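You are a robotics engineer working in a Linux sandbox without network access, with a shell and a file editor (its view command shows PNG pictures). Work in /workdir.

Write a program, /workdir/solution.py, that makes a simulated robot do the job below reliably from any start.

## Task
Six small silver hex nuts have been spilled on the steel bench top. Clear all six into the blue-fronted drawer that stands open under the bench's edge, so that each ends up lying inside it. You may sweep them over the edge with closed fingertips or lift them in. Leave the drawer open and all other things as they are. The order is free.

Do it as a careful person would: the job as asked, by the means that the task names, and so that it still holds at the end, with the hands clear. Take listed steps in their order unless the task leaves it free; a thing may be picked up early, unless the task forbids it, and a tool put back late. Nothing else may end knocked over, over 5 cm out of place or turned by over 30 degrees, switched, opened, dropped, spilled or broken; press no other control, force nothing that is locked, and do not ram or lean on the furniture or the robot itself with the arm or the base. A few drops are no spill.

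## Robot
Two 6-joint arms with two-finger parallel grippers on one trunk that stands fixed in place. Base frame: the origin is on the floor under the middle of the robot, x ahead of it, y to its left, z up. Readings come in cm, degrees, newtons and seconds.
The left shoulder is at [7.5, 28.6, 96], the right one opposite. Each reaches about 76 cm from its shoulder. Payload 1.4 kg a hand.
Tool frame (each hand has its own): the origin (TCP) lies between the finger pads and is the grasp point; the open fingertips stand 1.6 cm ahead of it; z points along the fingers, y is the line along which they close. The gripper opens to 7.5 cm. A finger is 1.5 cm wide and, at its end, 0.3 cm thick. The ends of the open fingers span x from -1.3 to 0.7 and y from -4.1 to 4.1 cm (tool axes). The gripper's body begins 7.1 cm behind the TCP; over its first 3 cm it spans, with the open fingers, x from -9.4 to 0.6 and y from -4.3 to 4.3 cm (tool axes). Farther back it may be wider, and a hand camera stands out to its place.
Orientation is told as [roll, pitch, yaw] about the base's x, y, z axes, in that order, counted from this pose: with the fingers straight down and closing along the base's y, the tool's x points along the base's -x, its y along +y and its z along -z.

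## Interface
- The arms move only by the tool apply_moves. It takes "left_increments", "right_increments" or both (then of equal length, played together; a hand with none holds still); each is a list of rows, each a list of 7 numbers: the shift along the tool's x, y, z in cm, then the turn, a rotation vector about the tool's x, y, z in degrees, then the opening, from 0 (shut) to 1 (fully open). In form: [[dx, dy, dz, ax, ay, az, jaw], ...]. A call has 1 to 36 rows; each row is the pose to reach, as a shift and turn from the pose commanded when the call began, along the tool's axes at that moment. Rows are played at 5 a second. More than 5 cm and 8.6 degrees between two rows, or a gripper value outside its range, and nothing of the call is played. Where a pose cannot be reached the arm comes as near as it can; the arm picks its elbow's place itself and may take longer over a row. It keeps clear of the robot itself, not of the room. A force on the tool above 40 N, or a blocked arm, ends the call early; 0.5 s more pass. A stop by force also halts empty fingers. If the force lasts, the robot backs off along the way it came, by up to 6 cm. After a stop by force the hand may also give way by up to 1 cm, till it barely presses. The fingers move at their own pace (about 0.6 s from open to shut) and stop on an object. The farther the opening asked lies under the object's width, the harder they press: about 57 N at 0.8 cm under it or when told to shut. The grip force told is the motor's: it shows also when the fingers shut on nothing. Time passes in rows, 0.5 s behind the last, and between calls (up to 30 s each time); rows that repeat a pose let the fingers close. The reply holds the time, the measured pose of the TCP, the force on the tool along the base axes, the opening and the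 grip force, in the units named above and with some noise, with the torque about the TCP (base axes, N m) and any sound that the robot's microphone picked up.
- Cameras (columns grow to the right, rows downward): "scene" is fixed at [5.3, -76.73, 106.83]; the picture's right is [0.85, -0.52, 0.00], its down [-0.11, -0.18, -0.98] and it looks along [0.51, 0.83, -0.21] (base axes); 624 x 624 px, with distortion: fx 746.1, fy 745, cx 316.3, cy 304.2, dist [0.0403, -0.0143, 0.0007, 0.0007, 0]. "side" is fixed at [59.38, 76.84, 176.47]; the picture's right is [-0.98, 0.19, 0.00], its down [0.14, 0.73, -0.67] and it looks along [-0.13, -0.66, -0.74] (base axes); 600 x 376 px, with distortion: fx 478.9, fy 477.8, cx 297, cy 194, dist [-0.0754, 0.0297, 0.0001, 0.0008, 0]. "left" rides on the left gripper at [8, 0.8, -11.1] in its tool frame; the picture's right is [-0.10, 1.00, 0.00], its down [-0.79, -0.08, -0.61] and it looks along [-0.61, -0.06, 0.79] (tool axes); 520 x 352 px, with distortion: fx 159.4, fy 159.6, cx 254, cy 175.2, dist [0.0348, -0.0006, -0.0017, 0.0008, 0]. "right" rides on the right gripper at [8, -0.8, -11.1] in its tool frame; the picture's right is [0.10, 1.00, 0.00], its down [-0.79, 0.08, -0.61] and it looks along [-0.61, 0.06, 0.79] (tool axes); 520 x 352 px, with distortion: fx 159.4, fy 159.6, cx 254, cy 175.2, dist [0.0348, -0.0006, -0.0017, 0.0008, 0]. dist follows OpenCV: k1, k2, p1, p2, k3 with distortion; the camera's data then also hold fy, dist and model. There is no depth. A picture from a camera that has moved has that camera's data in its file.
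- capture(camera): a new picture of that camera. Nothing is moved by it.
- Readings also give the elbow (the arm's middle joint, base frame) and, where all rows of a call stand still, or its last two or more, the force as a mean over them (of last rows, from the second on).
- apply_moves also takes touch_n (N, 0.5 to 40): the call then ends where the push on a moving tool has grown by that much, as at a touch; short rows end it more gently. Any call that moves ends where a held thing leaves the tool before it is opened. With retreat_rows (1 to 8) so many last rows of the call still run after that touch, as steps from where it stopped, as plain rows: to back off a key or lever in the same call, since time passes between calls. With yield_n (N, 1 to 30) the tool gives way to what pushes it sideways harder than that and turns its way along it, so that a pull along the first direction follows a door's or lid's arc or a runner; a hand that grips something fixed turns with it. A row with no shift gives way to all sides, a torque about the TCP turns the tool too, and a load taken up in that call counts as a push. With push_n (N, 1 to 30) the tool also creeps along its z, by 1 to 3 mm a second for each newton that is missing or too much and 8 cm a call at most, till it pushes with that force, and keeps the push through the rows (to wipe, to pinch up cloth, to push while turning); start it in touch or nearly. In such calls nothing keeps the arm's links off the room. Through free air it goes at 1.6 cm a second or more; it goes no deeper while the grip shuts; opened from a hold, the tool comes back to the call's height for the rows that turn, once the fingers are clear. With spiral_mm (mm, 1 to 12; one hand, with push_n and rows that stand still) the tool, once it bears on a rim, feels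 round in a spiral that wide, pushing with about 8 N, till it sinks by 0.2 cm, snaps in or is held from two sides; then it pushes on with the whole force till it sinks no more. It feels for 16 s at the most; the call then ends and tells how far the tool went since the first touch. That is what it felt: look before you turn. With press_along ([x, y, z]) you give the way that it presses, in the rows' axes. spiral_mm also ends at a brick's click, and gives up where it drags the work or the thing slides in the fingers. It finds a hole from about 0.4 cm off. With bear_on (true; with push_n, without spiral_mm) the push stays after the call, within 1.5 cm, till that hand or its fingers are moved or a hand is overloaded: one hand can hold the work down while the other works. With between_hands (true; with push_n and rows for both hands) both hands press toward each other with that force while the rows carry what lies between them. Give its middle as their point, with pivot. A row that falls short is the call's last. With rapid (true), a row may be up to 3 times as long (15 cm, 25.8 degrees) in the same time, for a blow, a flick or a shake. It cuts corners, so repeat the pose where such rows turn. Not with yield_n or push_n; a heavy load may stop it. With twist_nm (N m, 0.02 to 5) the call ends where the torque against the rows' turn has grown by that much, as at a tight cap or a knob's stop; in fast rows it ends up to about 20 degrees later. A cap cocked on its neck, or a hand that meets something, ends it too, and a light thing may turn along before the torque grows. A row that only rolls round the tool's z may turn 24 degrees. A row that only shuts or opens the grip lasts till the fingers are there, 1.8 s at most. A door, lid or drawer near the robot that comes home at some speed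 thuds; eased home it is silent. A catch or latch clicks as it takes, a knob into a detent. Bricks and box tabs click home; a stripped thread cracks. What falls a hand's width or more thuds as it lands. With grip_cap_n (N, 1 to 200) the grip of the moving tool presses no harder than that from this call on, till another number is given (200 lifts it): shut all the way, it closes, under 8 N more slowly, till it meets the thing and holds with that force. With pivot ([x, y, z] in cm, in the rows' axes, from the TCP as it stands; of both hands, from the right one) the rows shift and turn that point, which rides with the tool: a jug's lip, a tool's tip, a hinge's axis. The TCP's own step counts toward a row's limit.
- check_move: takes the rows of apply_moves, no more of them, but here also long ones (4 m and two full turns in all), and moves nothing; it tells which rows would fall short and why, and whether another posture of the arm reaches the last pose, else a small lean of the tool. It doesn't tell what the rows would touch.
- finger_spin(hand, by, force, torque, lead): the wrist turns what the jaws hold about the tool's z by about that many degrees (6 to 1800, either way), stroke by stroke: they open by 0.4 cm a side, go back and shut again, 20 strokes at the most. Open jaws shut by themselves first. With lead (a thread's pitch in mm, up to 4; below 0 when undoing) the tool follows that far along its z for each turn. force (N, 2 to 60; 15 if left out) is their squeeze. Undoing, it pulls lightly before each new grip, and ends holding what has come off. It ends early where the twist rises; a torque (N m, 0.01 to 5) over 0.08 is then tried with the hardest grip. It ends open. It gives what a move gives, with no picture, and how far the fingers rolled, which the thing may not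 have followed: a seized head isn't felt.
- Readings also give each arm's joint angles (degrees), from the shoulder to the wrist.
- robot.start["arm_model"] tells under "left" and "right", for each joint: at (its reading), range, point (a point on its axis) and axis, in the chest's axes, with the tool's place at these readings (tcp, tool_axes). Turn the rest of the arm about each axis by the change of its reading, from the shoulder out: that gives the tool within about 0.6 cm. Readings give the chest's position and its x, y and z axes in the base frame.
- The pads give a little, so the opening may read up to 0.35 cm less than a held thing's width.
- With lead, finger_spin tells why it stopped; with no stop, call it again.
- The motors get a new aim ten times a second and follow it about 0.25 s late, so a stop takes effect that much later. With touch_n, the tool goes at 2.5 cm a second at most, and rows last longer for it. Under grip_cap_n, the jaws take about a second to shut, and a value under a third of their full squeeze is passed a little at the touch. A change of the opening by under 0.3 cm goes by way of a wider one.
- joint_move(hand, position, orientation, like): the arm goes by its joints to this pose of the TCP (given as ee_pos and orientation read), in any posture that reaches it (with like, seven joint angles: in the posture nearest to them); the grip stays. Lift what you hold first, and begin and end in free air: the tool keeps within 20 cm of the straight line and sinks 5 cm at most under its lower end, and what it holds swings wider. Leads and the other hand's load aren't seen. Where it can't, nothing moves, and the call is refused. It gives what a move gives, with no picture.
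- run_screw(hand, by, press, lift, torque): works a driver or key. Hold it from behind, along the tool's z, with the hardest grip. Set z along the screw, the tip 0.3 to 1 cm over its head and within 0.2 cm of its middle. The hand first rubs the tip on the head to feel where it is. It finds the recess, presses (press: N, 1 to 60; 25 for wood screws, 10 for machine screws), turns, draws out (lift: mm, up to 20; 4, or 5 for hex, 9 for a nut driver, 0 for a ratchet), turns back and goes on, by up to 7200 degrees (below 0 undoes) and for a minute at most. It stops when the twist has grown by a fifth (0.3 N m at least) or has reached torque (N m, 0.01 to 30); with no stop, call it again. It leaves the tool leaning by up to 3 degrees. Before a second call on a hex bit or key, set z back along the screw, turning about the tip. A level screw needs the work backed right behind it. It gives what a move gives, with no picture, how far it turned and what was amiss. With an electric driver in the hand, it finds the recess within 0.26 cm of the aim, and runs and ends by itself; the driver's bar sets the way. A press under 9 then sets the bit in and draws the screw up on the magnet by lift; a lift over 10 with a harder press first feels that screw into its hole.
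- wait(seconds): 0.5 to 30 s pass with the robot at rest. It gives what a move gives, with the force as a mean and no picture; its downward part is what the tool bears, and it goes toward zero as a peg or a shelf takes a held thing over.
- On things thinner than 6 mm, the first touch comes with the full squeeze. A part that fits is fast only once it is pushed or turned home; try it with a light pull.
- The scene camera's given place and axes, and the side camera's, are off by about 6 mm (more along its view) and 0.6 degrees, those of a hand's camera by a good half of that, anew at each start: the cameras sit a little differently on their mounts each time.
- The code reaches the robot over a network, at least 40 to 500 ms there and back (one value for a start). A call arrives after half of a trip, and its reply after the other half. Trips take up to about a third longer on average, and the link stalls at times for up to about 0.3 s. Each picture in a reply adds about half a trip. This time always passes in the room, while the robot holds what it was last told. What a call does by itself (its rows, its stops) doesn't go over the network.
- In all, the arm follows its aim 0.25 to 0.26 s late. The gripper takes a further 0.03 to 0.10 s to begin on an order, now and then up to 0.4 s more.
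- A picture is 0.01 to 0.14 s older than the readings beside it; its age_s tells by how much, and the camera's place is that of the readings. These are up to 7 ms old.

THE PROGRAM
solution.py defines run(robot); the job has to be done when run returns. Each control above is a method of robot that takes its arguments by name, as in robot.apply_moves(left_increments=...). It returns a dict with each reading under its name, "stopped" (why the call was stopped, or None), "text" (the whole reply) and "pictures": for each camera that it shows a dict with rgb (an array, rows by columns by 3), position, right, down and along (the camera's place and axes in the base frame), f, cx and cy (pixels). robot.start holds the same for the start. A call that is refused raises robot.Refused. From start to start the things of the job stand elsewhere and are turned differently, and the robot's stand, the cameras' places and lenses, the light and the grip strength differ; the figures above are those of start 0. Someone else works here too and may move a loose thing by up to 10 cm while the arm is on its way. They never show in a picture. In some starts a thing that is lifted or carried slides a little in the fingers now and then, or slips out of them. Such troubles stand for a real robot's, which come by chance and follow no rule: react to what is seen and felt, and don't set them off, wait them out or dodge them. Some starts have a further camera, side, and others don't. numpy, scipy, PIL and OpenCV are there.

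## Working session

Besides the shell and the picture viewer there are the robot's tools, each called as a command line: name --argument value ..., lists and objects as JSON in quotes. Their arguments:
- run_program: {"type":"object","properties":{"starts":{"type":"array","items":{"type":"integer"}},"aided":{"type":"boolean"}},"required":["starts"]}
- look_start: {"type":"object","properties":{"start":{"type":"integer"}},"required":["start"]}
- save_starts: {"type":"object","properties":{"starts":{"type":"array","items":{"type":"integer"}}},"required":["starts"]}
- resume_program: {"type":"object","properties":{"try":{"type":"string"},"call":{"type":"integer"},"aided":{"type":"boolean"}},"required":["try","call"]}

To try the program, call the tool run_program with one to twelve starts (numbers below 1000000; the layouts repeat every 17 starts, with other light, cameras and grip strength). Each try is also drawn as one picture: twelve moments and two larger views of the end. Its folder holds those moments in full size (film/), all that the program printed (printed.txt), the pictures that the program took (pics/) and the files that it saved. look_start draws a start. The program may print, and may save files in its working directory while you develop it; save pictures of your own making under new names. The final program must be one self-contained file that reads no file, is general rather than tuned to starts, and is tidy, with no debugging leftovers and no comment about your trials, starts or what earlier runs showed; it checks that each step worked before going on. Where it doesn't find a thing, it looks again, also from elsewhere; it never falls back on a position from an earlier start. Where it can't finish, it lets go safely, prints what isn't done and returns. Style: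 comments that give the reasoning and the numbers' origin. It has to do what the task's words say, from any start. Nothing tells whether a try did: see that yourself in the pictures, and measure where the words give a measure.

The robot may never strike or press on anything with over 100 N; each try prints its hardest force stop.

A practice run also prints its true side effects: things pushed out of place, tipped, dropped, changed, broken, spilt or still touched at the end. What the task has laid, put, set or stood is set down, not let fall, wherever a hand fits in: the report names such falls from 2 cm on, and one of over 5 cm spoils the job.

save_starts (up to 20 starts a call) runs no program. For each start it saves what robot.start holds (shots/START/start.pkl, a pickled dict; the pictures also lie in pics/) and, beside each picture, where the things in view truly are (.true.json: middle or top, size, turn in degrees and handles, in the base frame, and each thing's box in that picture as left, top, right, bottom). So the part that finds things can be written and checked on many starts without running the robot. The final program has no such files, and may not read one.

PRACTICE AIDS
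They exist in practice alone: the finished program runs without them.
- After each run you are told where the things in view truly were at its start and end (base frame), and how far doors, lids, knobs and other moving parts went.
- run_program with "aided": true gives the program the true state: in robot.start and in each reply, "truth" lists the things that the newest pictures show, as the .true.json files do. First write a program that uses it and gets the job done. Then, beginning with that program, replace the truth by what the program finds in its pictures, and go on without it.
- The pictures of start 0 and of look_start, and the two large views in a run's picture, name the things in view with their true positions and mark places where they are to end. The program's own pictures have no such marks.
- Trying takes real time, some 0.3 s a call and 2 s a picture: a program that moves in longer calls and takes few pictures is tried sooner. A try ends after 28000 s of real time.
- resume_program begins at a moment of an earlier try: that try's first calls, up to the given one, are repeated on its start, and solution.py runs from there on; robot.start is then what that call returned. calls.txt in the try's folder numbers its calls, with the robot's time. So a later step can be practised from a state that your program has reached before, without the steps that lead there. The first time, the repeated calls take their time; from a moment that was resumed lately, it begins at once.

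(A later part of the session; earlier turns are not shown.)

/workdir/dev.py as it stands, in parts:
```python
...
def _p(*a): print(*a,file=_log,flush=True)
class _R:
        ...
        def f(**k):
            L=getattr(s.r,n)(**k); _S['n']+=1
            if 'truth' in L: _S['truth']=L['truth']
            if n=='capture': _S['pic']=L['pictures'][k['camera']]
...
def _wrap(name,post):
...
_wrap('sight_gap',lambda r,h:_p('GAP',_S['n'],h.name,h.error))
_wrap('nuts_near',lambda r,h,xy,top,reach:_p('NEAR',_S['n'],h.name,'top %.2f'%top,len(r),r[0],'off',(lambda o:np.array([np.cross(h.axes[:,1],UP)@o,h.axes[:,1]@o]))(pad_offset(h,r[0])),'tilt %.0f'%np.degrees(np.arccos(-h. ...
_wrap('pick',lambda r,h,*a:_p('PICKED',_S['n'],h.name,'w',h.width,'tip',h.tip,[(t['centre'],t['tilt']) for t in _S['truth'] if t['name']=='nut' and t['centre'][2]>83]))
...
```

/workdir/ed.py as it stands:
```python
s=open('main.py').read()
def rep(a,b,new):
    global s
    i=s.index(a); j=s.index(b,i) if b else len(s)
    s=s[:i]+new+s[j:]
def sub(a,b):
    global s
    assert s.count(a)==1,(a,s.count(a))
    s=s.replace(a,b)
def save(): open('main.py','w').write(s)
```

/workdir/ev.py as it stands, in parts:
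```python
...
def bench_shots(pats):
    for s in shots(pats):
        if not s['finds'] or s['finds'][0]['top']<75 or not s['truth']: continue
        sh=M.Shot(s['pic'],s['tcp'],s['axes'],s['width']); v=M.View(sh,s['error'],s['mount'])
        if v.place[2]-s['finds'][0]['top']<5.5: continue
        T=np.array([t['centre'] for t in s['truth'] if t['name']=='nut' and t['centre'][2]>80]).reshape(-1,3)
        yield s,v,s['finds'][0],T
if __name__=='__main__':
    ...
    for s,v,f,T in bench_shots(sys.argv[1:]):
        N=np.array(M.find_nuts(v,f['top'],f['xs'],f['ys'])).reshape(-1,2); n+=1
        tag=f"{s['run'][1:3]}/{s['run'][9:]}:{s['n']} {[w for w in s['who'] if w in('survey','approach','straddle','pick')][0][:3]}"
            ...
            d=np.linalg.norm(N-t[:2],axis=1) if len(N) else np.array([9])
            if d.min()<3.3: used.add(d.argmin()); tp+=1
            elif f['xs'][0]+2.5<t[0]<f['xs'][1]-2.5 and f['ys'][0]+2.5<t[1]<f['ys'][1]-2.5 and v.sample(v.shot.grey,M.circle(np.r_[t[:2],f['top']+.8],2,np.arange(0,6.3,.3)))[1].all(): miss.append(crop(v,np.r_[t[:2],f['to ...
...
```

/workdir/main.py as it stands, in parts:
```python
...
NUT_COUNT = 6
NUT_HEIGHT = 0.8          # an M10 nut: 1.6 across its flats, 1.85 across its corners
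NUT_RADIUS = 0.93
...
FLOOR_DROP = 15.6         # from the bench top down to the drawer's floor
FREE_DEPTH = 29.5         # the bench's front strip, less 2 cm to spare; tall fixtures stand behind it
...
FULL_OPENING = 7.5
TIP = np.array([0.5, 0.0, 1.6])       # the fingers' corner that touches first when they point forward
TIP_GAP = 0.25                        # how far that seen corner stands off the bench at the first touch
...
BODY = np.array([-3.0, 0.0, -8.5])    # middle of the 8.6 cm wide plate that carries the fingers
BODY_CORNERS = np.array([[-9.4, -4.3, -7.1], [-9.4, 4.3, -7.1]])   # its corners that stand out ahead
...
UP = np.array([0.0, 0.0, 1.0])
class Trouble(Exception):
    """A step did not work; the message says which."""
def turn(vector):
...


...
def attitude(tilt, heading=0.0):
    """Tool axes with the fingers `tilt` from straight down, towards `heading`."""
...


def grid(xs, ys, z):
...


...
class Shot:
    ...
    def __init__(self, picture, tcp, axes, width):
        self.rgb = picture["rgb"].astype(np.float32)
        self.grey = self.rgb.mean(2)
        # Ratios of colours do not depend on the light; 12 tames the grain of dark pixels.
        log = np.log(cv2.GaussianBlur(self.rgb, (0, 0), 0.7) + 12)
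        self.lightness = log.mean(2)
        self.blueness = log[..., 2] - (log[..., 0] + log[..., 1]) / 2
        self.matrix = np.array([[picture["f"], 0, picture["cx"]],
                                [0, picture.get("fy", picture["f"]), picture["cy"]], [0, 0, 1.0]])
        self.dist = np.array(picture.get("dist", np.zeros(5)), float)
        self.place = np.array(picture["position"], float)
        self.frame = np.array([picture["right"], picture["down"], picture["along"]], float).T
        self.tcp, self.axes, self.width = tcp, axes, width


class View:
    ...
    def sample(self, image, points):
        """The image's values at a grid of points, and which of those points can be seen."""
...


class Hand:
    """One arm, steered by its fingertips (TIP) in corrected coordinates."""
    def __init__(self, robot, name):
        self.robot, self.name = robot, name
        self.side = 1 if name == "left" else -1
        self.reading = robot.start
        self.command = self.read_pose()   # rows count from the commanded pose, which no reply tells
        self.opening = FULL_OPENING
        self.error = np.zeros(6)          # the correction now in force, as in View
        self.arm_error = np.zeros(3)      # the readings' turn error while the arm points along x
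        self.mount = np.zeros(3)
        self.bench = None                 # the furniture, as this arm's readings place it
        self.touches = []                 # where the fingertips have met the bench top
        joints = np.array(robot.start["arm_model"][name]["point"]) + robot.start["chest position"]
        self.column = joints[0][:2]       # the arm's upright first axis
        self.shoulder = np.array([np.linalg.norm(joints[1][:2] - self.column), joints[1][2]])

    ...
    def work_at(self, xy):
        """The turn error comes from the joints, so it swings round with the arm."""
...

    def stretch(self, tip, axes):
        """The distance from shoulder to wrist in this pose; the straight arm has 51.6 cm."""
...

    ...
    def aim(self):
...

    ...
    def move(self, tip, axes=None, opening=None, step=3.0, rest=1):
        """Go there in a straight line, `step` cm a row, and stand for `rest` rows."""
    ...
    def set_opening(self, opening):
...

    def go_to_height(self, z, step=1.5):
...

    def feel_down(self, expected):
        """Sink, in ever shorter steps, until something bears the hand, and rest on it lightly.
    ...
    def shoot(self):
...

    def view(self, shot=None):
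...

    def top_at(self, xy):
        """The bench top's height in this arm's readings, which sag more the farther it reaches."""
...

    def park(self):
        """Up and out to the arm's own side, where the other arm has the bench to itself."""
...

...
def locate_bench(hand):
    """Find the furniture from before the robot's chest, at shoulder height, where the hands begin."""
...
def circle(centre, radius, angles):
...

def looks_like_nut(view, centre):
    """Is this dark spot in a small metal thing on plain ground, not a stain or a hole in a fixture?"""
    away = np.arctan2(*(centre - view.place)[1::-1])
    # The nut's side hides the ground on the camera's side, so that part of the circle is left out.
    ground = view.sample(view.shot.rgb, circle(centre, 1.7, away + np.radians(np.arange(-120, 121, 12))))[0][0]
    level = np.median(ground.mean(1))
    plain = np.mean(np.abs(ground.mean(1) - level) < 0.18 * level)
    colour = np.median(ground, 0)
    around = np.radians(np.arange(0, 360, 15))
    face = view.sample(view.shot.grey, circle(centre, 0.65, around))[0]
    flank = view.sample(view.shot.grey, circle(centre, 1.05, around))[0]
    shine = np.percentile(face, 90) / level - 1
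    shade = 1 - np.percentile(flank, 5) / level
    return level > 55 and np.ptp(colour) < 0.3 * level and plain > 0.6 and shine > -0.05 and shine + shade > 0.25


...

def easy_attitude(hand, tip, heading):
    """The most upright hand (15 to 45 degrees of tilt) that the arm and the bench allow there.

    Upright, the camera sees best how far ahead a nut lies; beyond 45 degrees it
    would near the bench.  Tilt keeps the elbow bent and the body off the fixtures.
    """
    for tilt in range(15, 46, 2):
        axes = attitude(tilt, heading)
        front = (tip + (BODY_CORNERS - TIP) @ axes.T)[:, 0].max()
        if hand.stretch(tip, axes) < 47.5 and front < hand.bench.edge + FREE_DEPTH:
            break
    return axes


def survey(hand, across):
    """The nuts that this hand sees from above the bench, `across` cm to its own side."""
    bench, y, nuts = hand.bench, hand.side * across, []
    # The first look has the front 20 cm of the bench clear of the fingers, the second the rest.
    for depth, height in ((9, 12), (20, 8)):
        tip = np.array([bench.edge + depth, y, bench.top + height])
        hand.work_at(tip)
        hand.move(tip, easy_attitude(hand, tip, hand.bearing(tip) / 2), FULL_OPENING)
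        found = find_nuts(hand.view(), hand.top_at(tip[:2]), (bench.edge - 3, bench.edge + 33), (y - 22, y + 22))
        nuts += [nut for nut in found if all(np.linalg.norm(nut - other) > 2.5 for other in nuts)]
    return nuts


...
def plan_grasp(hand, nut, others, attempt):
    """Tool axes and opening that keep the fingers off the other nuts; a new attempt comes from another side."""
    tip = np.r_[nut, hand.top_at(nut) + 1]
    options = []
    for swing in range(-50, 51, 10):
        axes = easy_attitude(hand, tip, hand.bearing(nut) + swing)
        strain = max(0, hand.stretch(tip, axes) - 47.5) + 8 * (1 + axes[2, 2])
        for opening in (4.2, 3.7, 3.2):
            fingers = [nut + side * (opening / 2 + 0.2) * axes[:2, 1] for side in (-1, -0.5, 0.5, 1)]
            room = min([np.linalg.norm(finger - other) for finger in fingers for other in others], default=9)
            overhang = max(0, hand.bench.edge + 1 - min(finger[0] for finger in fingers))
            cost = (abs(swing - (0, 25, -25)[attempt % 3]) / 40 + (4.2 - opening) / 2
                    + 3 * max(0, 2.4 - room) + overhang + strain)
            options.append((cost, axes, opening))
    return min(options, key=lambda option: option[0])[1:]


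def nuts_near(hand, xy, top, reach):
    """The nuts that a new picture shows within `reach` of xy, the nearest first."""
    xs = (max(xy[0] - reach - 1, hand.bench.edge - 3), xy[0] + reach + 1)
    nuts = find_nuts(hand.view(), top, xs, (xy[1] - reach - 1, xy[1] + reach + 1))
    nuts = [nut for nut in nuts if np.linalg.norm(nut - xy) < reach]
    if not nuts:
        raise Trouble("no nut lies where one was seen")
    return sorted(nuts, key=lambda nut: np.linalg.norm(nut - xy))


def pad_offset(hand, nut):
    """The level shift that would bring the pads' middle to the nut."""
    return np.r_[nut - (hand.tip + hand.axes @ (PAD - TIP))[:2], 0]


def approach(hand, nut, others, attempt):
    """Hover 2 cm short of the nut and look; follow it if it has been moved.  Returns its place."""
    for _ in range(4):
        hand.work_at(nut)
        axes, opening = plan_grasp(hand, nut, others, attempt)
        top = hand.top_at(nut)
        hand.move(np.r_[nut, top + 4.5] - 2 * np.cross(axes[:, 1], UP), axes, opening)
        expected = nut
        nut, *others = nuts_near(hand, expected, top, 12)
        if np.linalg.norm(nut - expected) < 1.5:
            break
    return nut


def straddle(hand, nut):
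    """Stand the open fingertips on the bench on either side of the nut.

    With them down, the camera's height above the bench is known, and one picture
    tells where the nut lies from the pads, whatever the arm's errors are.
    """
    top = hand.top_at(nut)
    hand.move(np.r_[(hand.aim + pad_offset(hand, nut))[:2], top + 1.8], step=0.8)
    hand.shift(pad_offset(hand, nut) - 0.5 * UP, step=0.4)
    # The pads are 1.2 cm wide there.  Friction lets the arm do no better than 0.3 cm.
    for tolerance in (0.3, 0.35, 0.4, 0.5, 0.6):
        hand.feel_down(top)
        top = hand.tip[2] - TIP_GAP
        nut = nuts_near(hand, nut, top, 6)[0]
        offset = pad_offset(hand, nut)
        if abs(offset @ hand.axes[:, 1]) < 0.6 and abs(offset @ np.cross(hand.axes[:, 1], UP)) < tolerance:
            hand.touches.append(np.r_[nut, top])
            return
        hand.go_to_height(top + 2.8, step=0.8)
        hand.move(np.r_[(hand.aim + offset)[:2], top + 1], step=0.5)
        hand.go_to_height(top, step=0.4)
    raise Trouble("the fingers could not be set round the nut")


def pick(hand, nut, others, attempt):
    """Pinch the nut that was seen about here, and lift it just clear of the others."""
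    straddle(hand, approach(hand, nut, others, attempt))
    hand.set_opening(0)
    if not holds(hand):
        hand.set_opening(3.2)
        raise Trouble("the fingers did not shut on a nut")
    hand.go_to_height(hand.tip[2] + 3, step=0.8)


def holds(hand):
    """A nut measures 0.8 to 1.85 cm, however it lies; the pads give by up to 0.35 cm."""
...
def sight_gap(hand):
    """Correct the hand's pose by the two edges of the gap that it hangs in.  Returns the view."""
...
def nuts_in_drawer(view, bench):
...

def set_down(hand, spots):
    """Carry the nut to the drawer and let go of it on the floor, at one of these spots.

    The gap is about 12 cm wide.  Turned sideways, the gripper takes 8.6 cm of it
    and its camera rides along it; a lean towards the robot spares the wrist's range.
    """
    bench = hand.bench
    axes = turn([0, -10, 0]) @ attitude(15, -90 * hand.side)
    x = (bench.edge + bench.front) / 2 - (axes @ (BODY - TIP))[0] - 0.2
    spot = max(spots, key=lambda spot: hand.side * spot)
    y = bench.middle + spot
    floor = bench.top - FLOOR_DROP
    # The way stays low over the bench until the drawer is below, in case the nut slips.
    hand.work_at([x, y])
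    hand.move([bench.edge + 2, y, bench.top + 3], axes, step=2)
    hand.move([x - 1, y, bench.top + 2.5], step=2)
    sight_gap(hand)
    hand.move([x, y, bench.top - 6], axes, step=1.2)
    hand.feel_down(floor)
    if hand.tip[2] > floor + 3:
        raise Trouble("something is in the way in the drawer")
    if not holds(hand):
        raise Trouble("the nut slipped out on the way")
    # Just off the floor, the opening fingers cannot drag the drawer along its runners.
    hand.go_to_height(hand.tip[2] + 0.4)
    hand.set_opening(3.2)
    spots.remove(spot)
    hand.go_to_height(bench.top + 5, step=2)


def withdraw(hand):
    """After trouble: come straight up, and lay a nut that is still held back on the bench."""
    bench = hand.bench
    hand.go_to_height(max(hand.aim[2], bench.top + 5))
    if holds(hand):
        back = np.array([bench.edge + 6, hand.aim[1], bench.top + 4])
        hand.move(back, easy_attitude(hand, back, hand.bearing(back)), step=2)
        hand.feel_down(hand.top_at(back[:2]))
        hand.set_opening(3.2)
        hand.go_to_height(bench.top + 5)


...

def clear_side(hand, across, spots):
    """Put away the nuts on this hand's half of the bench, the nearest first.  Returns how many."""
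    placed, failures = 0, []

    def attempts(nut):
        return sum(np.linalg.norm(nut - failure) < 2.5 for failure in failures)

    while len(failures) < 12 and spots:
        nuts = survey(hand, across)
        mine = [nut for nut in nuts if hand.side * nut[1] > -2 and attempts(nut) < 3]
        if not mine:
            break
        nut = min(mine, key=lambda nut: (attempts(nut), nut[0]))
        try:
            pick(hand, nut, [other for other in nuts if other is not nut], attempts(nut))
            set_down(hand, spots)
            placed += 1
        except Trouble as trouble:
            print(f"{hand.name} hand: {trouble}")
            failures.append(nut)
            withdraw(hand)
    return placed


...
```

View /workdir/v/a.png

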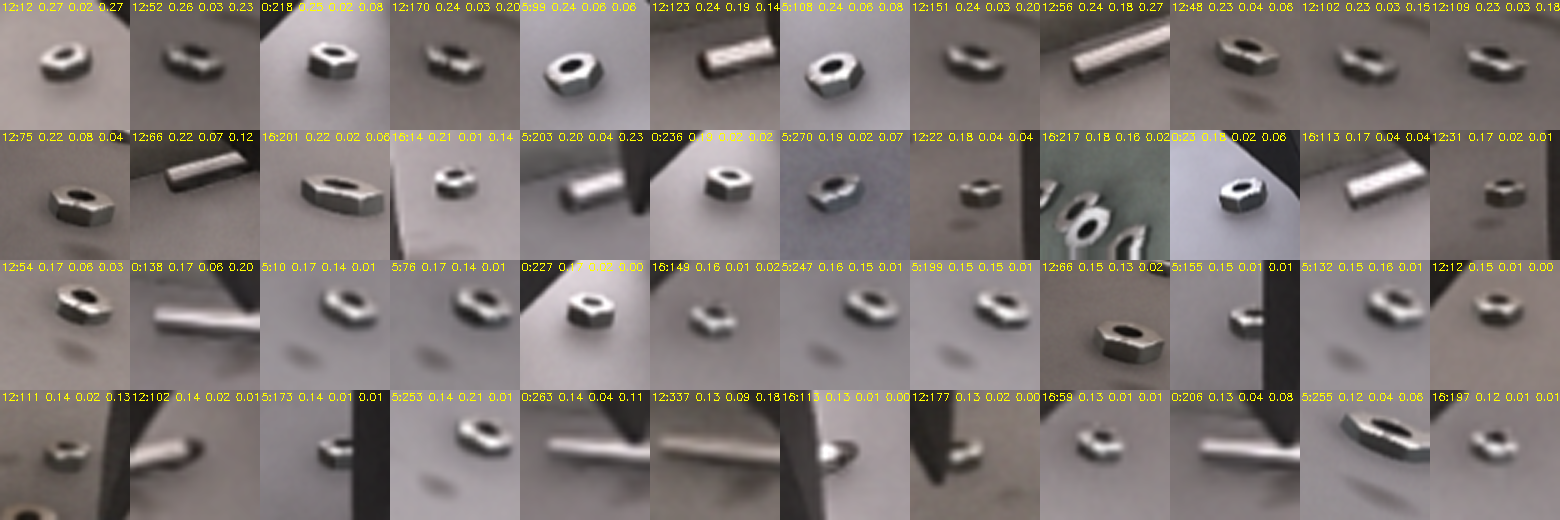

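```bash
cd /workdir && python3 - <<'E'
from ed import *
sub('''        self.matrix = np''','''        self.greenness = log[..., 1] - (log[..., 0] + log[..., 2]) / 2
        self.matrix = np''')
rep('''def looks_like_nut(''','''def easy_attitude(''','''def on_plain_ground(view, centre, greenness):
    """Is this a small thing with light and shade on even ground of that hue, and not a stain?"""
    away = np.arctan2(*(centre - view.place)[1::-1])
    # The nut's side hides the ground on the camera's side, so that part of the circle is left out.
    arc = circle(centre, 1.7, away + np.radians(np.arange(-120, 121, 12)))
    ground, visible = view.sample(view.shot.grey, arc)
    if visible.sum() < 6:
        return False
    level = np.median(ground[visible > 0])
    even = np.mean(np.abs(ground[visible > 0] - level) < 0.18 * level)
    hue = np.median(view.sample(view.shot.greenness, arc)[0][visible > 0])
    around = np.radians(np.arange(0, 360, 15))
    face = view.sample(view.shot.grey, circle(centre, 0.65, around))[0]
    flank = view.sample(view.shot.grey, circle(centre, 1.05, around))[0]
    shine = np.percentile(face, 90) / (level + 1) - 1
    shade = 1 - np.percentile(flank, 5) / (level + 1)
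    # The drawer's paint is about 0.12 greener than the bench.
    return even > 0.6 and abs(hue - greenness) < 0.06 and shine > -0.05 and shine + shade > 0.25


def contrasts(view, centre):
    """The edge strength (per mm) within a nut's outline here, and how much of it runs on outward.

    That share is under 0.4 for a nut and over 1 for the end of a pin or blade.  It
    is given twice: as seen, and with the worst assumed of what the fingers hide.
    """
    sight = (centre - view.place) / np.linalg.norm(centre - view.place)
    across = np.cross(sight, UP) / np.linalg.norm(sight[:2])
    a, b = np.mgrid[-25:26, -25:26] / 10
    patch, visible = view.sample(view.shot.grey,
                                 centre + a[..., None] * across + b[..., None] * np.cross(across, sight))
    visible = cv2.erode(visible, np.ones((7, 7)))
    edges = np.hypot(*np.gradient(np.log(np.abs(cv2.GaussianBlur(patch, (0, 0), 1)) + 12))) * visible
    inner = np.percentile(edges[np.hypot(a, b) < 1.1], 80) + 1e-6
    # Spokes from 1.2 to 2.2 cm out and 1 cm wide; a rod has an edge in every cross-section of one.
    angle, out, aside = np.meshgrid(np.radians(np.arange(0, 360, 10)), np.arange(12, 23, 2),
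                                    np.arange(-5, 6), indexing="ij")
    spokes = (np.round(25 + out * np.cos(angle) - aside * np.sin(angle)).astype(int),
              np.round(25 + out * np.sin(angle) + aside * np.cos(angle)).astype(int))
    seen, worst = (image[spokes].max(2).min(1).max() for image in (edges, edges + 1 - visible))
    return inner, seen / inner, worst / inner


def peaks(points, score, least):
    found = (score == cv2.dilate(score, np.ones((13, 13)))) & (score > least)
    return points[found][np.argsort(-score[found])]


def hidden_by(view, nut, point):
    """Does the line of sight through `point` meet this nut (its face or its dark flank)?"""
    ray = point - view.place
    below = point + np.linspace(0, NUT_HEIGHT, 9)[:, None] * ray / -ray[2]
    return np.linalg.norm(below[:, :2] - nut[:2], axis=1).min() < NUT_RADIUS + 0.3


def find_nuts(view, top, xs, ys, on_edge=False):
    """Middles (x, y) of the nuts on a level surface at height `top`, within these ranges.

    The picture is redrawn as if from above, 1 mm a pixel.  A nut's face may be
    brighter or duller than the bench, but its bore is darker than the face all round.
    With `on_edge`, any glinting thing of that size counts: a fallen nut may hide its bore.
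    """
    points = grid(np.arange(*xs, 0.1), np.arange(*ys, 0.1), top + NUT_HEIGHT)
    flat, visible = view.sample(view.shot.grey, points)
    if not visible.any():
        return []
    greenness = np.median(view.sample(view.shot.greenness, points)[0][visible > 0])
    usable = cv2.erode(visible, np.ones((11, 11)), borderValue=0)
    smooth = cv2.GaussianBlur(flat, (0, 0), 0.8)
    offsets = np.round(circle(np.zeros(3), 6.3, np.radians(np.arange(0, 360, 30)))[0, :, :2]).astype(int)
    face = np.sort([np.roll(smooth, offset, (0, 1)) for offset in offsets], 0)[:2].mean(0)
    bore = (face - cv2.GaussianBlur(flat, (0, 0), 1.3)) / (np.abs(face) + 20)
    nuts = []
    for centre in peaks(points, bore * usable, 0.2):
        if on_plain_ground(view, centre, greenness) and not any(hidden_by(view, nut, centre) for nut in nuts):
            inner, runs_on, _ = contrasts(view, centre - UP * NUT_HEIGHT / 2)
            if inner > 0.06 and runs_on < 0.7:
                nuts.append(centre)
    if on_edge:
        edges = view.sample(np.hypot(*np.gradient(view.shot.lightness)), points)[0] * visible
        for centre in peaks(points, cv2.GaussianBlur(edges, (0, 0), 5) * usable, 0.08):
            inner, _, may_run_on = contrasts(view, centre)
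            # Stains stay under 0.1.
            if (inner > 0.11 and may_run_on < 0.45 and on_plain_ground(view, centre, greenness)
                    and not any(hidden_by(view, nut, centre) for nut in nuts)):
                nuts.append(centre)
    return [nut[:2] for nut in nuts]


def nuts_on_bench(hand, view, top, around, reach):
    """The nuts within `reach` of the place `around`, the nearest first."""
    edge, (x, y) = hand.bench.edge, around
    xs = (np.clip(x - reach - 1, edge - 2.5, edge + 30), np.clip(x + reach + 1, edge + 5, edge + 33))
    nuts = find_nuts(view, top, xs, (y - reach - 1, y + reach + 1), hand.seeks_fallen)
    nuts = [nut for nut in nuts if np.linalg.norm(nut - around) < reach]
    return sorted(nuts, key=lambda nut: np.linalg.norm(nut - around))


def overreach(hand, tip, axes):
    """How far the gripper's body would stand out beyond the bench's free strip."""
    return (tip + (BODY_CORNERS - TIP) @ axes.T)[:, 0].max() - hand.bench.edge - FREE_DEPTH


''')
sub('''        front = (tip + (BODY_CORNERS - TIP) @ axes.T)[:, 0].max()
        if hand.stretch(tip, axes) < 47.5 and front < hand.bench.edge + FREE_DEPTH:''','''        if hand.stretch(tip, axes) < 47.5 and overreach(hand, tip, axes) < 0:''')
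sub('''        found = find_nuts(hand.view(), hand.top_at(tip[:2]), (bench.edge - 3, bench.edge + 33), (y - 22, y + 22))''',
'''        found = nuts_on_bench(hand, hand.view(), hand.top_at(tip[:2]), tip[:2], 24)''')
sub('''        joints = np.array(robot''','''        self.seeks_fallen = False         # also look for nuts that stand on edge
        joints = np.array(robot''')
sub('''        strain = max(0, hand.stretch(tip, axes) - 47.5) + 8 * (1 + axes[2, 2])''','''        strain = (max(0, hand.stretch(tip, axes) - 47.5) + 4 * max(0, overreach(hand, tip, axes))
                  + 8 * (1 + axes[2, 2]))''')
rep('''def nuts_near(''','''def pad_offset(''','')
rep('''def approach(''','''def pick(''','''def approach(hand, nut, others, attempt):
    """Hover 2 cm short of the nut and look; follow it if it has been moved.  Returns its place."""
    for _ in range(4):
        hand.work_at(nut)
        axes, opening = plan_grasp(hand, nut, others, attempt)
        top = hand.top_at(nut)
        hand.move(np.r_[nut, top + 4.5] - 2 * np.cross(axes[:, 1], UP), axes, opening)
        seen = nuts_on_bench(hand, hand.view(), top, nut, 12)
        if not seen:
            break
        if np.linalg.norm(seen[0] - nut) < 1.5:
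            return seen[0]
        nut, *others = seen
    raise Trouble("no nut lies where one was seen")


def straddle(hand, nut):
    """Stand the open fingertips on the bench on either side of the nut.

    The touch gives the camera's height above the bench, and with that one picture
    tells where the nut lies from the pads, whatever the arm's errors are.
    """
    top = hand.top_at(nut)
    across, ahead = hand.axes[:, 1], np.cross(hand.axes[:, 1], UP)
    # Past 32 degrees of tilt the camera is too low to judge distance once the tips are down.
    look_first = hand.axes[2, 2] > -np.cos(np.radians(32))
    goal = hand.aim + pad_offset(hand, nut)
    # The pads are 1.2 cm wide there.  Friction lets the arm do little better than 0.3 cm.
    for tolerance in (0.3, 0.35, 0.4, 0.5, 0.6):
        hand.move(np.r_[goal[:2], top + 1.8], step=0.8)
        shot = hand.shoot() if look_first else None
        hand.feel_down(top)
        top = hand.tip[2] - TIP_GAP
        seen = nuts_on_bench(hand, hand.view(shot), top, nut, 6)
        if not seen:
            raise Trouble("the nut is not between the fingers")
        nut = seen[0]
        offset = pad_offset(hand, nut)
        if abs(offset @ across) < 0.6 and abs(offset @ ahead) < tolerance:
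            hand.touches.append(np.r_[nut, top])
            return
        # Coming in the same way again makes friction leave the hand equally far from its aim.
        goal += offset
        hand.go_to_height(top + 3)
        hand.move(np.r_[goal[:2], top + 4.5] - 2 * ahead, step=1)
    raise Trouble("the fingers could not be set round the nut")


''')
rep('''def set_down(''','''def withdraw(''','''def free_spot(hand, taken):
    """A place for a nut, in cm left of the drawer's middle, with room for the fingers.

    Each hand fills the row from its own side.  The row ends where the camera would
    near the drawer's left wall, and before the tape measure on the right.
    """
    spots = np.arange(-6.5, 12.1, 0.1)[::-hand.side]
    return max(spots, key=lambda spot: min([3.2] + [abs(spot - other) for other in taken]))


def set_down(hand, taken):
    """Carry the nut to the drawer and let go of it on the floor.  Returns the spot.

    The gap is about 12 cm wide.  Turned sideways, the gripper takes 8.6 cm of it
    and its camera rides along it; a lean towards the robot spares the wrist's range.
    """
    bench = hand.bench
    axes = turn([0, -10, 0]) @ attitude(15, -90 * hand.side)
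    x = (bench.edge + bench.front) / 2 - (axes @ (BODY - TIP))[0] - 0.2
    y = bench.middle + free_spot(hand, taken)
    floor = bench.top - FLOOR_DROP
    # The way stays low over the bench until the drawer is below, in case the nut slips.
    hand.work_at([x, y])
    hand.move([bench.edge + 2, y, bench.top + 3], axes, step=2)
    hand.move([x - 1, y, bench.top + 2.5], step=2)
    # A nut that fell in may lie in the row; one seen near a used spot is the nut put there.
    lying = [nut[1] - bench.middle for nut in nuts_in_drawer(sight_gap(hand), bench) if abs(nut[0] - x) < 3]
    spot = free_spot(hand, taken + [s for s in lying if all(abs(s - used) > 1.5 for used in taken)])
    hand.move([x, bench.middle + spot, bench.top - 6], axes, step=1.2)
    hand.feel_down(floor)
    if hand.tip[2] > floor + 3:
        raise Trouble("something is in the way in the drawer")
    if not holds(hand):
        raise Trouble("the nut slipped out on the way")
    # Just off the floor, the opening fingers cannot drag the drawer along its runners.
    hand.go_to_height(hand.tip[2] + 0.3)
    hand.set_opening(3.2)
    return spot


''')
rep('''def withdraw(''','''    bench = hand.bench
    hand.go_to_height(max''','''def withdraw(hand):
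    """Come straight up; a nut that is still held is laid back on the bench."""
''')
rep('''def clear_side(''',None,'''def clear_side(hand, across, taken):
    """Put away the nuts on this hand's half of the bench, the nearest first; `taken` gains their spots."""
    failures = []

    def attempts(nut):
        return sum(np.linalg.norm(nut - failure) < 2.5 for failure in failures)

    while len(failures) < 12 and len(taken) < NUT_COUNT:
        nuts = survey(hand, across)
        mine = [nut for nut in nuts if hand.side * nut[1] > -2 and attempts(nut) < 3]
        if not mine:
            break
        nut = min(mine, key=lambda nut: (attempts(nut), nut[0]))
        try:
            pick(hand, nut, [other for other in nuts if other is not nut], attempts(nut))
            taken.append(set_down(hand, taken))
        except Trouble as trouble:
            print(f"{hand.name} hand: {trouble}")
            failures.append(nut)
        withdraw(hand)


def count_in_drawer(hand):
    bench = hand.bench
    tip = np.array([bench.edge + 1, bench.middle + hand.side * 3, bench.top + 4])
    hand.work_at(tip)
    hand.move(tip, attitude(10), FULL_OPENING)
    return len(nuts_in_drawer(hand.view(), bench))


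def run(robot):
    hands = [Hand(robot, "left"), Hand(robot, "right")]
    for hand in hands:
        hand.park()
    taken = []
    for across in (13, 13, 28, 5):
        for hand in hands:
            if hand.bench is None:
                locate_bench(hand)
            clear_side(hand, across, taken)
            count = count_in_drawer(hand)
            hand.seeks_fallen = True
            hand.park()
        if max(count, len(taken)) >= NUT_COUNT:
            break
    print(len(taken), count)
''')
save()
s=open('/workdir/dev.py').read()
s=s.replace("_wrap('nuts_near',lambda r,h,xy,top,reach:_p(","_wrap('nuts_on_bench',lambda r,h,v,top,xy,reach:r and reach<20 and _p(")
open('/workdir/dev.py','w').write(s)
s=open('/workdir/ev.py').read()
s=s.replace("M.find_nuts(v,f['top'],f['xs'],f['ys'])","M.find_nuts(v,f['top'],f['xs'],f['ys'],'E' in sys.argv)").replace("        yield s,v,","        f=s['finds'][0]; f['xs']=(f['xs'][0],min(f['xs'][1],s['bench']['edge']+33))\n        yield s,v,").replace('d.min()<3.3','d.min()<4.0')
open('/workdir/ev.py','w').write(s)
E
python3 ev.py '008*' '006*'; cp v/a.png v/b.png;  python3 ev.py '008*' '006*' E; python3 mont.py v/c.png 1 1 v/b.png v/a.png
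```

```text
220 shots tp 350 fp 4 miss 3
220 shots tp 366 fp 4 miss 3
```

View /workdir/v/c.png

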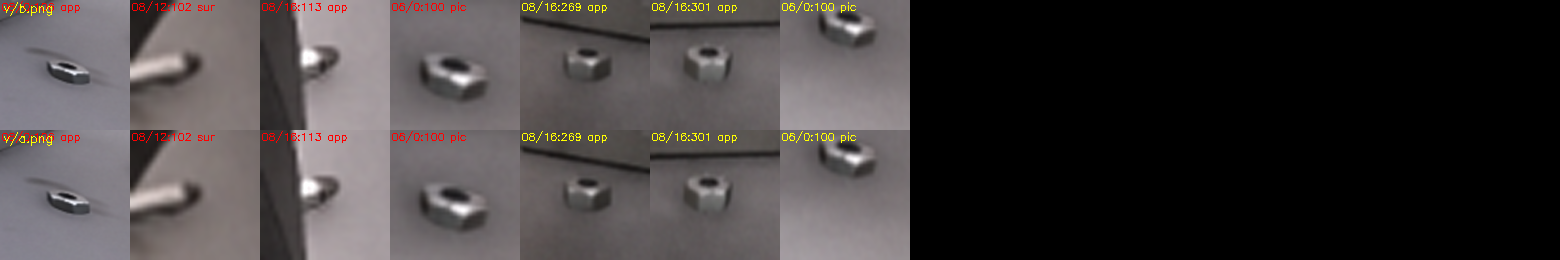

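```bash
cd /workdir && python3 - <<'E'
from ed import *
rep('''def contrasts(''','''    sight = (centre''','''def stands_alone(view, centre, has_bore):
    """Has this spot the sharp edges of polished facets, and do they end within a nut's size?"""
''')
sub('''    inner = np.percentile(edges[np.hypot(a, b) < 1.1], 80) + 1e-6
''','''    inner = np.percentile(edges[np.hypot(a, b) < 1.1], 80)   # about 0.2 on a nut, under 0.1 on a stain
''')
rep('''    seen, worst = (image''','''def peaks(''','''    if not has_bore:
        # With so little to go by, whatever a finger hides is taken to be more of a rod.
        return inner > 0.11 and (edges + 1 - visible)[spokes].max(2).min(1).max() < 0.45 * inner
    # A line that passes behind a nut fills a spoke too, but only a rod's end is lopsided.
    weights = np.maximum(edges - 0.03, 0) * (np.abs(a) < 2) * (np.abs(b) < 0.9)
    lopsided = abs(np.sum(weights * a)) > 0.25 * weights.sum()
    return inner > 0.06 and not (lopsided and edges[spokes].max(2).min(1).max() > 0.6 * inner)


''')
rep('''        if on_plain_ground(view, centre, greenness) and not any''','''    return [nut[:2] for nut in nuts]''','')
sub('''    nuts = []
    for centre in peaks(points, bore * usable, 0.2):
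''','''    candidates = [(centre, True) for centre in peaks(points, bore * usable, 0.2)]
    if on_edge:
        edges = view.sample(np.hypot(*np.gradient(view.shot.lightness)), points)[0] * visible
        candidates += [(centre, False) for centre in peaks(points, cv2.GaussianBlur(edges, (0, 0), 5) * usable, 0.08)]
    nuts = []
    for centre, has_bore in candidates:
        if (not any(hidden_by(view, nut, centre) for nut in nuts)
                and on_plain_ground(view, centre, greenness) and stands_alone(view, centre, has_bore)):
            nuts.append(centre)
''')
sub('''    sight = (centre - view.place)''','''    if has_bore:
        centre = centre - UP * NUT_HEIGHT / 2
    sight = (centre - view.place)''')
save()
E
python3 ev.py '008*' '006*';  python3 ev.py '008*' '006*' E; cat main.py dev.py > solution.py
```

```text
220 shots tp 352 fp 5 miss 1
220 shots tp 368 fp 5 miss 1
```

run_program --starts '[16,1,4,8,14,3]' --aided true

```text
start 16: the program ran to its end; ended at 435 s after 307 calls; force stops 0; side effects: none; picture: runs/009_start16/film.png
truly, at the start (base frame, cm): nut middle [53.4, 6.5, 82.4], turned -26.0 degrees; nut middle [62.7, -12.4, 82.4], turned 154.0 degrees; nut middle [47.2, 15.2, 82.4], turned -156.0 degrees; nut middle [55.7, -8.0, 82.4], turned 76.0 degrees; nut middle [38.1, 12.4, 82.4], turned 37.0 degrees; nut middle [55.1, 24.2, 82.4], turned 73.0 degrees; left bench drawer middle [35.6, 5.0, 70.0], slid to 16.0 (shut 0.0, open 38.0); flat screwdriver middle [39.0, 17.0, 67.9], turned -93.0 degrees; tape measure middle [33.0, -9.0, 69.7], turned -70.0 degrees; locating pin middle [65.4, 7.5, 82.6], turned -176.0 degrees; locating pin middle [71.0, 15.4, 86.8], turned -90.0 degrees; locating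 pin middle [71.0, 11.6, 86.8], turned -90.0 degrees; locating pin middle [71.0, 19.1, 86.8], turned -90.0 degrees; pin block middle [71.0, 13.5, 83.7], turned -90.0 degrees
truly, at the end (base frame, cm): nut middle [30.1, 10.7, 66.8], turned -89.0 degrees; nut middle [30.5, 0.7, 66.8], turned -126.0 degrees; nut middle [30.1, 14.0, 66.8], turned 148.0 degrees; nut middle [30.5, -2.5, 66.8], turned 151.0 degrees; nut middle [30.2, 17.2, 66.8], turned -31.0 degrees; nut middle [30.3, 7.1, 66.8], turned -15.0 degrees; flat screwdriver middle [39.0, 17.0, 67.9], turned -93.0 degrees; tape measure middle [33.0, -9.0, 69.7], turned -70.0 degrees; left bench drawer middle [35.5, 5.0, 70.0], slid to 16.02 (shut 0.0, open 38.0)
truly, parts that move: left bench drawer slides from 0 (shut) to 380 (open) mm: 160 at the start, 159.9 to 160.2 on the way, 160.2 at the end
6 6

start 1: the program ran to its end; ended at 411 s after 307 calls; force stops 0; side effects: none; picture: runs/009_start1/film.png
truly, at the start (base frame, cm): nut middle [39.4, 0.1, 82.4], turned 87.0 degrees; left bench drawer top [45.0, 0.0, 66.4], turned -90.0 degrees; nut middle [60.3, -9.6, 82.4], turned 121.0 degrees; nut middle [53.8, 11.8, 82.4], turned 31.0 degrees; nut middle [50.0, -3.1, 82.4], turned -113.0 degrees; nut middle [48.2, 7.6, 82.4], turned -137.0 degrees; nut middle [45.8, 3.2, 82.4], turned -70.0 degrees; tape measure middle [33.0, -14.0, 69.7], turned -70.0 degrees; left bench drawer middle [35.6, 0.0, 70.0], slid to 16.0 (shut 0.0, open 38.0); socket middle [44.0, -12.0, 67.8], turned -90.0 degrees; flat screwdriver middle [39.0, 12.0, 67.9], turned -93.0 degrees; locating pin middle [65.4, 2.5, 82.6], turned -176.0 degrees; pliers middle [47.2, 11.8, 67.2], turned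 -85.0 degrees; engine block middle [73.0, -21.0, 89.0], turned -86.0 degrees
truly, at the end (base frame, cm): nut middle [30.1, 12.2, 66.8], turned 29.0 degrees; left bench drawer top [45.0, 0.0, 66.4], turned -90.0 degrees; nut middle [30.4, -4.1, 66.8], turned -151.0 degrees; nut middle [30.2, 2.2, 66.8], turned -29.0 degrees; nut middle [30.3, -7.1, 66.8], turned -52.0 degrees; nut middle [30.1, 5.3, 66.8], turned 150.0 degrees; nut middle [30.3, 8.7, 66.8], turned -129.0 degrees; tape measure middle [32.9, -14.0, 69.7], turned -70.0 degrees; flat screwdriver middle [39.0, 12.0, 67.9], turned -93.0 degrees; socket middle [44.0, -12.0, 67.8], turned -90.0 degrees; pliers middle [47.2, 11.8, 67.2], turned -85.0 degrees
truly, parts that move: left bench drawer slides from 0 (shut) to 380 (open) mm: 160 at the start, 159.9 to 160.3 on the way, 160.2 at the end
6 6

start 4: the program ran to its end; ended at 629 s after 432 calls; force stops 0; side effects: none; picture: runs/009_start4/film.png
truly, at the start (base frame, cm): nut middle [56.8, -0.2, 82.4], turned 157.0 degrees; nut middle [61.0, -19.6, 82.4], turned -71.0 degrees; nut middle [37.9, 3.7, 82.4], turned -63.0 degrees; nut middle [54.0, -7.7, 82.4], turned 28.0 degrees; nut middle [47.7, 16.5, 82.4], turned 12.0 degrees; nut middle [50.3, 10.7, 82.4], turned 152.0 degrees; left bench drawer middle [35.6, 0.0, 70.0], slid to 16.0 (shut 0.0, open 38.0); flat screwdriver middle [39.0, 12.0, 67.9], turned -93.0 degrees; tape measure middle [33.0, -14.0, 69.7], turned -70.0 degrees; locating pin middle [65.4, 2.5, 82.6], turned -176.0 degrees; locating pin middle [71.0, 10.4, 86.8], turned -90.0 degrees; locating pin middle [71.0, 14.1, 86.8], turned -90.0 degrees; locating pin middle [71.0, 6.6,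 86.8], turned -90.0 degrees; pin block middle [71.0, 8.5, 83.7], turned -90.0 degrees
truly, at the end (base frame, cm): nut middle [30.6, 2.8, 66.8], turned 91.0 degrees; nut middle [30.3, -4.7, 66.8], turned 22.0 degrees; nut middle [30.4, 12.3, 66.8], turned -112.0 degrees; nut middle [30.5, -7.3, 66.8], turned 88.0 degrees; nut middle [30.4, 9.3, 66.8], turned -69.0 degrees; nut middle [30.4, 6.0, 66.8], turned 89.0 degrees; tape measure middle [32.9, -14.0, 69.7], turned -70.0 degrees; flat screwdriver middle [39.0, 12.0, 67.9], turned -93.0 degrees
truly, parts that move: left bench drawer slides from 0 (shut) to 380 (open) mm: 160 at the start, 159.9 to 160.4 on the way, 160.4 at the end
right hand: the nut is not between the fingers
right hand: the nut is not between the fingers
right hand: the nut is not between the fingers
6 6

start 8: the program ran to its end; ended at 391 s after 276 calls; force stops 0; side effects: none; picture: runs/009_start8/film.png
truly, at the start (base frame, cm): nut middle [39.6, 7.0, 82.4], turned 18.0 degrees; left bench drawer top [45.0, 5.0, 66.4], turned -90.0 degrees; nut middle [60.7, -12.0, 82.4], turned 100.0 degrees; nut middle [57.2, 6.0, 82.4], turned -5.0 degrees; nut middle [52.3, 13.5, 82.4], turned -179.0 degrees; nut middle [42.4, 24.7, 82.4], turned 99.0 degrees; nut middle [53.4, 1.1, 82.4], turned 58.0 degrees; tape measure middle [33.0, -9.0, 69.7], turned -70.0 degrees; left bench drawer middle [35.6, 5.0, 70.0], slid to 16.0 (shut 0.0, open 38.0); flat screwdriver middle [39.0, 17.0, 67.9], turned -93.0 degrees; socket middle [44.0, -7.0, 67.8], turned -90.0 degrees; locating pin middle [65.4, 7.5, 82.6], turned -176.0 degrees; locating pin middle [71.0, 15.4, 86.8], turned -90.0 degrees; locating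 pin middle [71.0, 11.6, 86.8], turned -90.0 degrees; locating pin middle [71.0, 19.1, 86.8], turned -90.0 degrees; pin block middle [71.0, 13.5, 83.7], turned -90.0 degrees
truly, at the end (base frame, cm): nut middle [30.4, 17.2, 66.8], turned -29.0 degrees; left bench drawer top [45.0, 5.0, 66.4], turned -90.0 degrees; nut middle [30.5, -2.4, 66.8], turned 166.0 degrees; nut middle [30.5, 4.4, 66.8], turned -69.0 degrees; nut middle [30.3, 11.0, 66.8], turned 106.0 degrees; nut middle [30.3, 14.0, 66.8], turned 29.0 degrees; nut middle [30.4, 7.8, 66.8], turned 1.0 degrees; flat screwdriver middle [39.0, 17.0, 67.9], turned -93.0 degrees; tape measure middle [33.0, -9.0, 69.7], turned -70.0 degrees; left bench drawer middle [35.5, 5.0, 70.0], slid to 16.01 (shut 0.0, open 38.0); socket middle [44.0, -7.0, 67.8], turned -90.0 degrees
truly, parts that move: left bench drawer slides from 0 (shut) to 380 (open) mm: 160 at the start, 159.9 to 160.2 on the way, 160.1 at the end
6 6

start 14: the program ran to its end; ended at 441 s after 318 calls; force stops 0; side effects: none; picture: runs/009_start14/film.png
truly, at the start (base frame, cm): nut middle [46.5, -20.8, 82.4], turned -11.0 degrees; nut middle [47.6, -14.6, 82.4], turned -123.0 degrees; nut middle [47.9, -0.2, 82.4], turned -29.0 degrees; nut middle [48.5, -9.2, 82.4], turned -119.0 degrees; nut middle [59.4, 17.0, 82.4], turned 163.0 degrees; nut middle [48.4, 8.2, 82.4], turned 175.0 degrees; left bench drawer middle [40.6, 0.0, 70.0], slid to 16.0 (shut 0.0, open 38.0); flat screwdriver middle [44.0, 12.0, 67.9], turned -93.0 degrees; tape measure middle [38.0, -14.0, 69.7], turned -70.0 degrees
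truly, at the end (base frame, cm): nut middle [35.4, -7.0, 66.8], turned 68.0 degrees; nut middle [35.3, -3.8, 66.8], turned -53.0 degrees; nut middle [35.4, 11.8, 66.8], turned -89.0 degrees; nut middle [35.6, -0.2, 66.8], turned -55.0 degrees; nut middle [35.4, 5.5, 66.8], turned 92.0 degrees; nut middle [35.3, 8.7, 66.8], turned 109.0 degrees; tape measure middle [38.0, -14.0, 69.7], turned -70.0 degrees; flat screwdriver middle [44.0, 12.0, 67.9], turned -93.0 degrees
truly, parts that move: left bench drawer slides from 0 (shut) to 380 (open) mm: 160 at the start, 159.9 to 160.1 on the way, 160.1 at the end
6 6

start 3: the program ran to its end; ended at 488 s after 313 calls; force stops 0; side effects: none; picture: runs/009_start3/film.png
truly, at the start (base frame, cm): nut middle [47.3, -3.9, 82.4], turned 153.0 degrees; left bench drawer top [45.0, 5.0, 66.4], turned -90.0 degrees; nut middle [54.5, -0.2, 82.4], turned -36.0 degrees; nut middle [38.1, 9.6, 82.4], turned -137.0 degrees; nut middle [49.1, 9.6, 82.4], turned -148.0 degrees; nut middle [48.3, -0.2, 82.4], turned 110.0 degrees; nut middle [55.6, 27.2, 82.4], turned 159.0 degrees; flat screwdriver middle [39.0, 17.0, 67.9], turned -93.0 degrees; left bench drawer middle [35.6, 5.0, 70.0], slid to 16.0 (shut 0.0, open 38.0); pliers middle [47.2, 16.8, 67.2], turned -85.0 degrees; locating pin middle [65.4, 7.5, 82.6], turned -176.0 degrees; locating pin middle [71.0, 19.1, 86.8], turned -90.0 degrees; locating pin middle [71.0, 15.4, 86.8], turned -90.0 degrees; locating pin middle [71.0, 11.6, 86.8], turned -90.0 degrees; pin block middle [71.0, 13.5, 83.7], turned -90.0 degrees; tape measure middle [33.0, -9.0, 69.7], turned -70.0 degrees
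truly, at the end (base frame, cm): nut middle [30.7, -2.2, 66.8], turned -152.0 degrees; left bench drawer top [45.0, 5.0, 66.4], turned -90.0 degrees; nut middle [30.3, 7.7, 66.8], turned -89.0 degrees; nut middle [30.3, 16.6, 66.8], turned 149.0 degrees; nut middle [30.2, 10.8, 66.8], turned 149.0 degrees; nut middle [30.3, 14.2, 66.8], turned 94.0 degrees; nut middle [30.3, 4.2, 66.8], turned 89.0 degrees; flat screwdriver middle [39.0, 17.0, 67.9], turned -93.0 degrees; tape measure middle [32.9, -9.0, 69.7], turned -70.0 degrees; pliers middle [47.2, 16.8, 67.2], turned -85.0 degrees; left bench drawer middle [35.5, 5.0, 70.0], slid to 16.03 (shut 0.0, open 38.0); socket middle [44.0, -7.0, 67.8], turned -90.0 degrees
truly, parts that move: left bench drawer slides from 0 (shut) to 380 (open) mm: 160 at the start, 159.9 to 160.3 on the way, 160.3 at the end
6 6
```

```bash
cd /workdir; f(){ grep -v '   mv' runs/$1/dev.txt | sed 's/array//g; s/  */ /g' | cut -c1-110; }; f 009_start4 | sed -n '/BENCH right/,$p' | tail -42; awk '/^GAP/{c++} c==2' runs/009_start4/dev.txt | sed -n 1,21p | cut -c1-120
```

```text
NEAR 227 right top 82.05 1 [54.75 -6.2 ] off [1.76 1.15] tilt 24
FELT 236 right [54.63 -6.31 82.8 ] rel top 0.76 []
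NEAR 237 right top 82.55 1 [54.15 -6.4 ] off [-0.74 0.12] tilt 24
FELT 249 right [53.83 -6.4 82.79] rel top 0.75 []
NEAR 250 right top 82.54 1 [54.35 -6.5 ] off [ 0.16 -0.31] tilt 24
PICKED 252 right w 1.51 tip [53.44 -6.58 84.87] [([53.4, -7.6, 84.4], 2)]
GAP 256 right [-1.7 2.43 1.18 0.31 0. -0.41]
FELT 270 right [30.46 -5.99 67.03] rel top -15.02 [([30.5, -7.2, 67.0], 66.3)]
DONE 272 right
SURVEY 277 right [[61.6, -19.3]]
NEAR 279 right top 82.54 1 [ 62.25 -19.1 ] off [ 2.68 -0.11] tilt 36
FELT 289 right [ 62.38 -19.23 83.05] rel top 1.00 []
NEAR 289 right top 82.80 1 [ 61.55 -19. ] off [-0.97 0.24] tilt 38
FELT 302 right [ 61.51 -18.99 83.03] rel top 0.98 []
pick TROUBLE 302 the nut is not between the fingers
SURVEY 307 right [[61.6, -19.2]]
NEAR 309 right top 82.54 1 [ 62.25 -19.1 ] off [ 2.55 -0.17] tilt 36
FELT 319 right [ 62.34 -19.15 83.06] rel top 1.01 []
NEAR 319 right top 82.81 1 [ 61.65 -19. ] off [-0.82 0.16] tilt 38
FELT 332 right [ 61.5 -19. 83.04] rel top 0.99 []
pick TROUBLE 332 the nut is not between the fingers
SURVEY 337 right [[61.6, -19.1]]
NEAR 339 right top 82.54 1 [ 62.35 -19.2 ] off [ 2.76 -0.41] tilt 36
FELT 349 right [ 62.51 -19.24 83.03] rel top 0.98 []
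pick TROUBLE 349 the nut is not between the fingers
SURVEY 354 right [[61.6, -19.2]]
COUNT 356 right 5
SURVEY 361 left []
COUNT 363 left 5
SURVEY 368 right [[61.5, -19.2]]
NEAR 370 right top 82.54 1 [ 62.35 -19.2 ] off [ 2.86 -0.23] tilt 36
FELT 380 right [ 62.5 -19.13 83.03] rel top 0.98 []
NEAR 380 right top 82.78 1 [ 61.05 -19.3 ] off [-1.6 -0.16] tilt 38
FELT 393 right [ 60.93 -19.36 83.01] rel top 0.96 []
NEAR 393 right top 82.76 1 [ 61.65 -19.1 ] off [0.58 0.26] tilt 38
FELT 406 right [ 61.49 -19.05 83.02] rel top 0.97 []
NEAR 406 right top 82.77 1 [ 61.65 -19. ] off [0.02 0.05] tilt 38
PICKED 408 right w 1.51 tip [ 60.93 -19.11 84.6 ] [([60.0, -19.7, 84.0], 3)]
GAP 412 right [-2.04 2.29 1.14 0.38 0. -0.48]
FELT 426 right [30.3 -2.57 66.97] rel top -15.08 [([30.2, -4.6, 67.3], 66.6)]
DONE 428 right
COUNT 431 right 6
GAP 85 left [ 2.75  0.78  1.18 -0.04  0.   -0.14]
   mv 86 l 126.5 aim [30.24  7.82 76.12] lag [-0.41  0.24  0.03] F [-3.1, 1.7, 0.9] w 1.71
   mv 87 l 127.8 aim [30.24  7.82 74.92] lag [-0.08 -0.13  0.28] F [-1.0, 1.0, 1.7] w 1.71
   mv 88 l 129.2 aim [30.24  7.82 73.72] lag [ 0.07 -0.3   0.37] F [-2.7, 0.6, 1.0] w 1.71
   mv 89 l 130.5 aim [30.24  7.82 72.52] lag [ 0.05 -0.26  0.42] F [0.7, -0.3, 1.2] w 1.71
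   mv 90 l 131.9 aim [30.24  7.82 71.32] lag [ 0.12 -0.34  0.36] F [0.4, -1.3, 2.2] w 1.71
   mv 91 l 133.3 aim [30.24  7.82 70.12] lag [ 0.07 -0.32  0.42] F [-1.4, 0.2, 2.6] w 1.71
   mv 92 l 134.6 aim [30.24  7.82 69.09] lag [ 0.02 -0.16  0.38] F [-0.7, -0.2, 3.1] w 1.71
   mv 93 l 136.0 aim [30.24  7.82 68.35] lag [ 0.01 -0.15  0.33] F [-0.5, -0.2, 2.5] w 1.71
   mv 94 l 137.4 aim [30.24  7.82 67.83] lag [-0.07 -0.05  0.27] F [-1.0, 1.3, 2.2] w 1.71
   mv 95 l 138.8 aim [30.24  7.82 67.43] lag [-0.14  0.02  0.23] F [-2.0, 0.5, 1.8] w 1.71
   mv 96 l 140.1 aim [30.24  7.82 67.03] lag [-0.2   0.11  0.16] F [-1.3, 1.0, 2.0] w 1.71
   mv 97 l 141.5 aim [30.24  7.82 66.63] lag [-0.2   0.09  0.35] F [-1.7, 3.6, 5.0] w 1.71
   mv 98 l 142.8 aim [30.24  7.82 66.23] lag [-0.19  0.11  0.7 ] F [-3.2, 3.0, 9.6] w 1.71
   mv 99 l 144.0 aim [30.24  7.82 66.47] lag [-0.19  0.09  0.47] F [-3.2, 3.0, 7.2] w 1.71
FELT 99 left [30.05  7.91 66.95] rel top -15.17 [([30.4, 9.3, 66.9], 66.4)]
   mv 100 l 145.2 aim [30.24  7.82 67.25] lag [-0.16  0.09 -0.22] F [-0.9, -0.8, -1.5] w 1.71
   mv 101 l 147.1 aim [30.24  7.82 67.25] lag [-0.02  0.04 -0.09] F [-0.1, 0.3, -1.7] w 3.22
DONE 101 left
   mv 102 l 150.9 aim [30.24  7.82 87.12] lag [-0.11  0.25 -0.47] F [-0.1, 0.4, -1.1] w 3.22
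   mv 103 l 154.4 aim [43.56 13.   94.12] lag [-0.13 -0.14  0.26] F [-4.5, 1.6, -1.5] w 7.5
```

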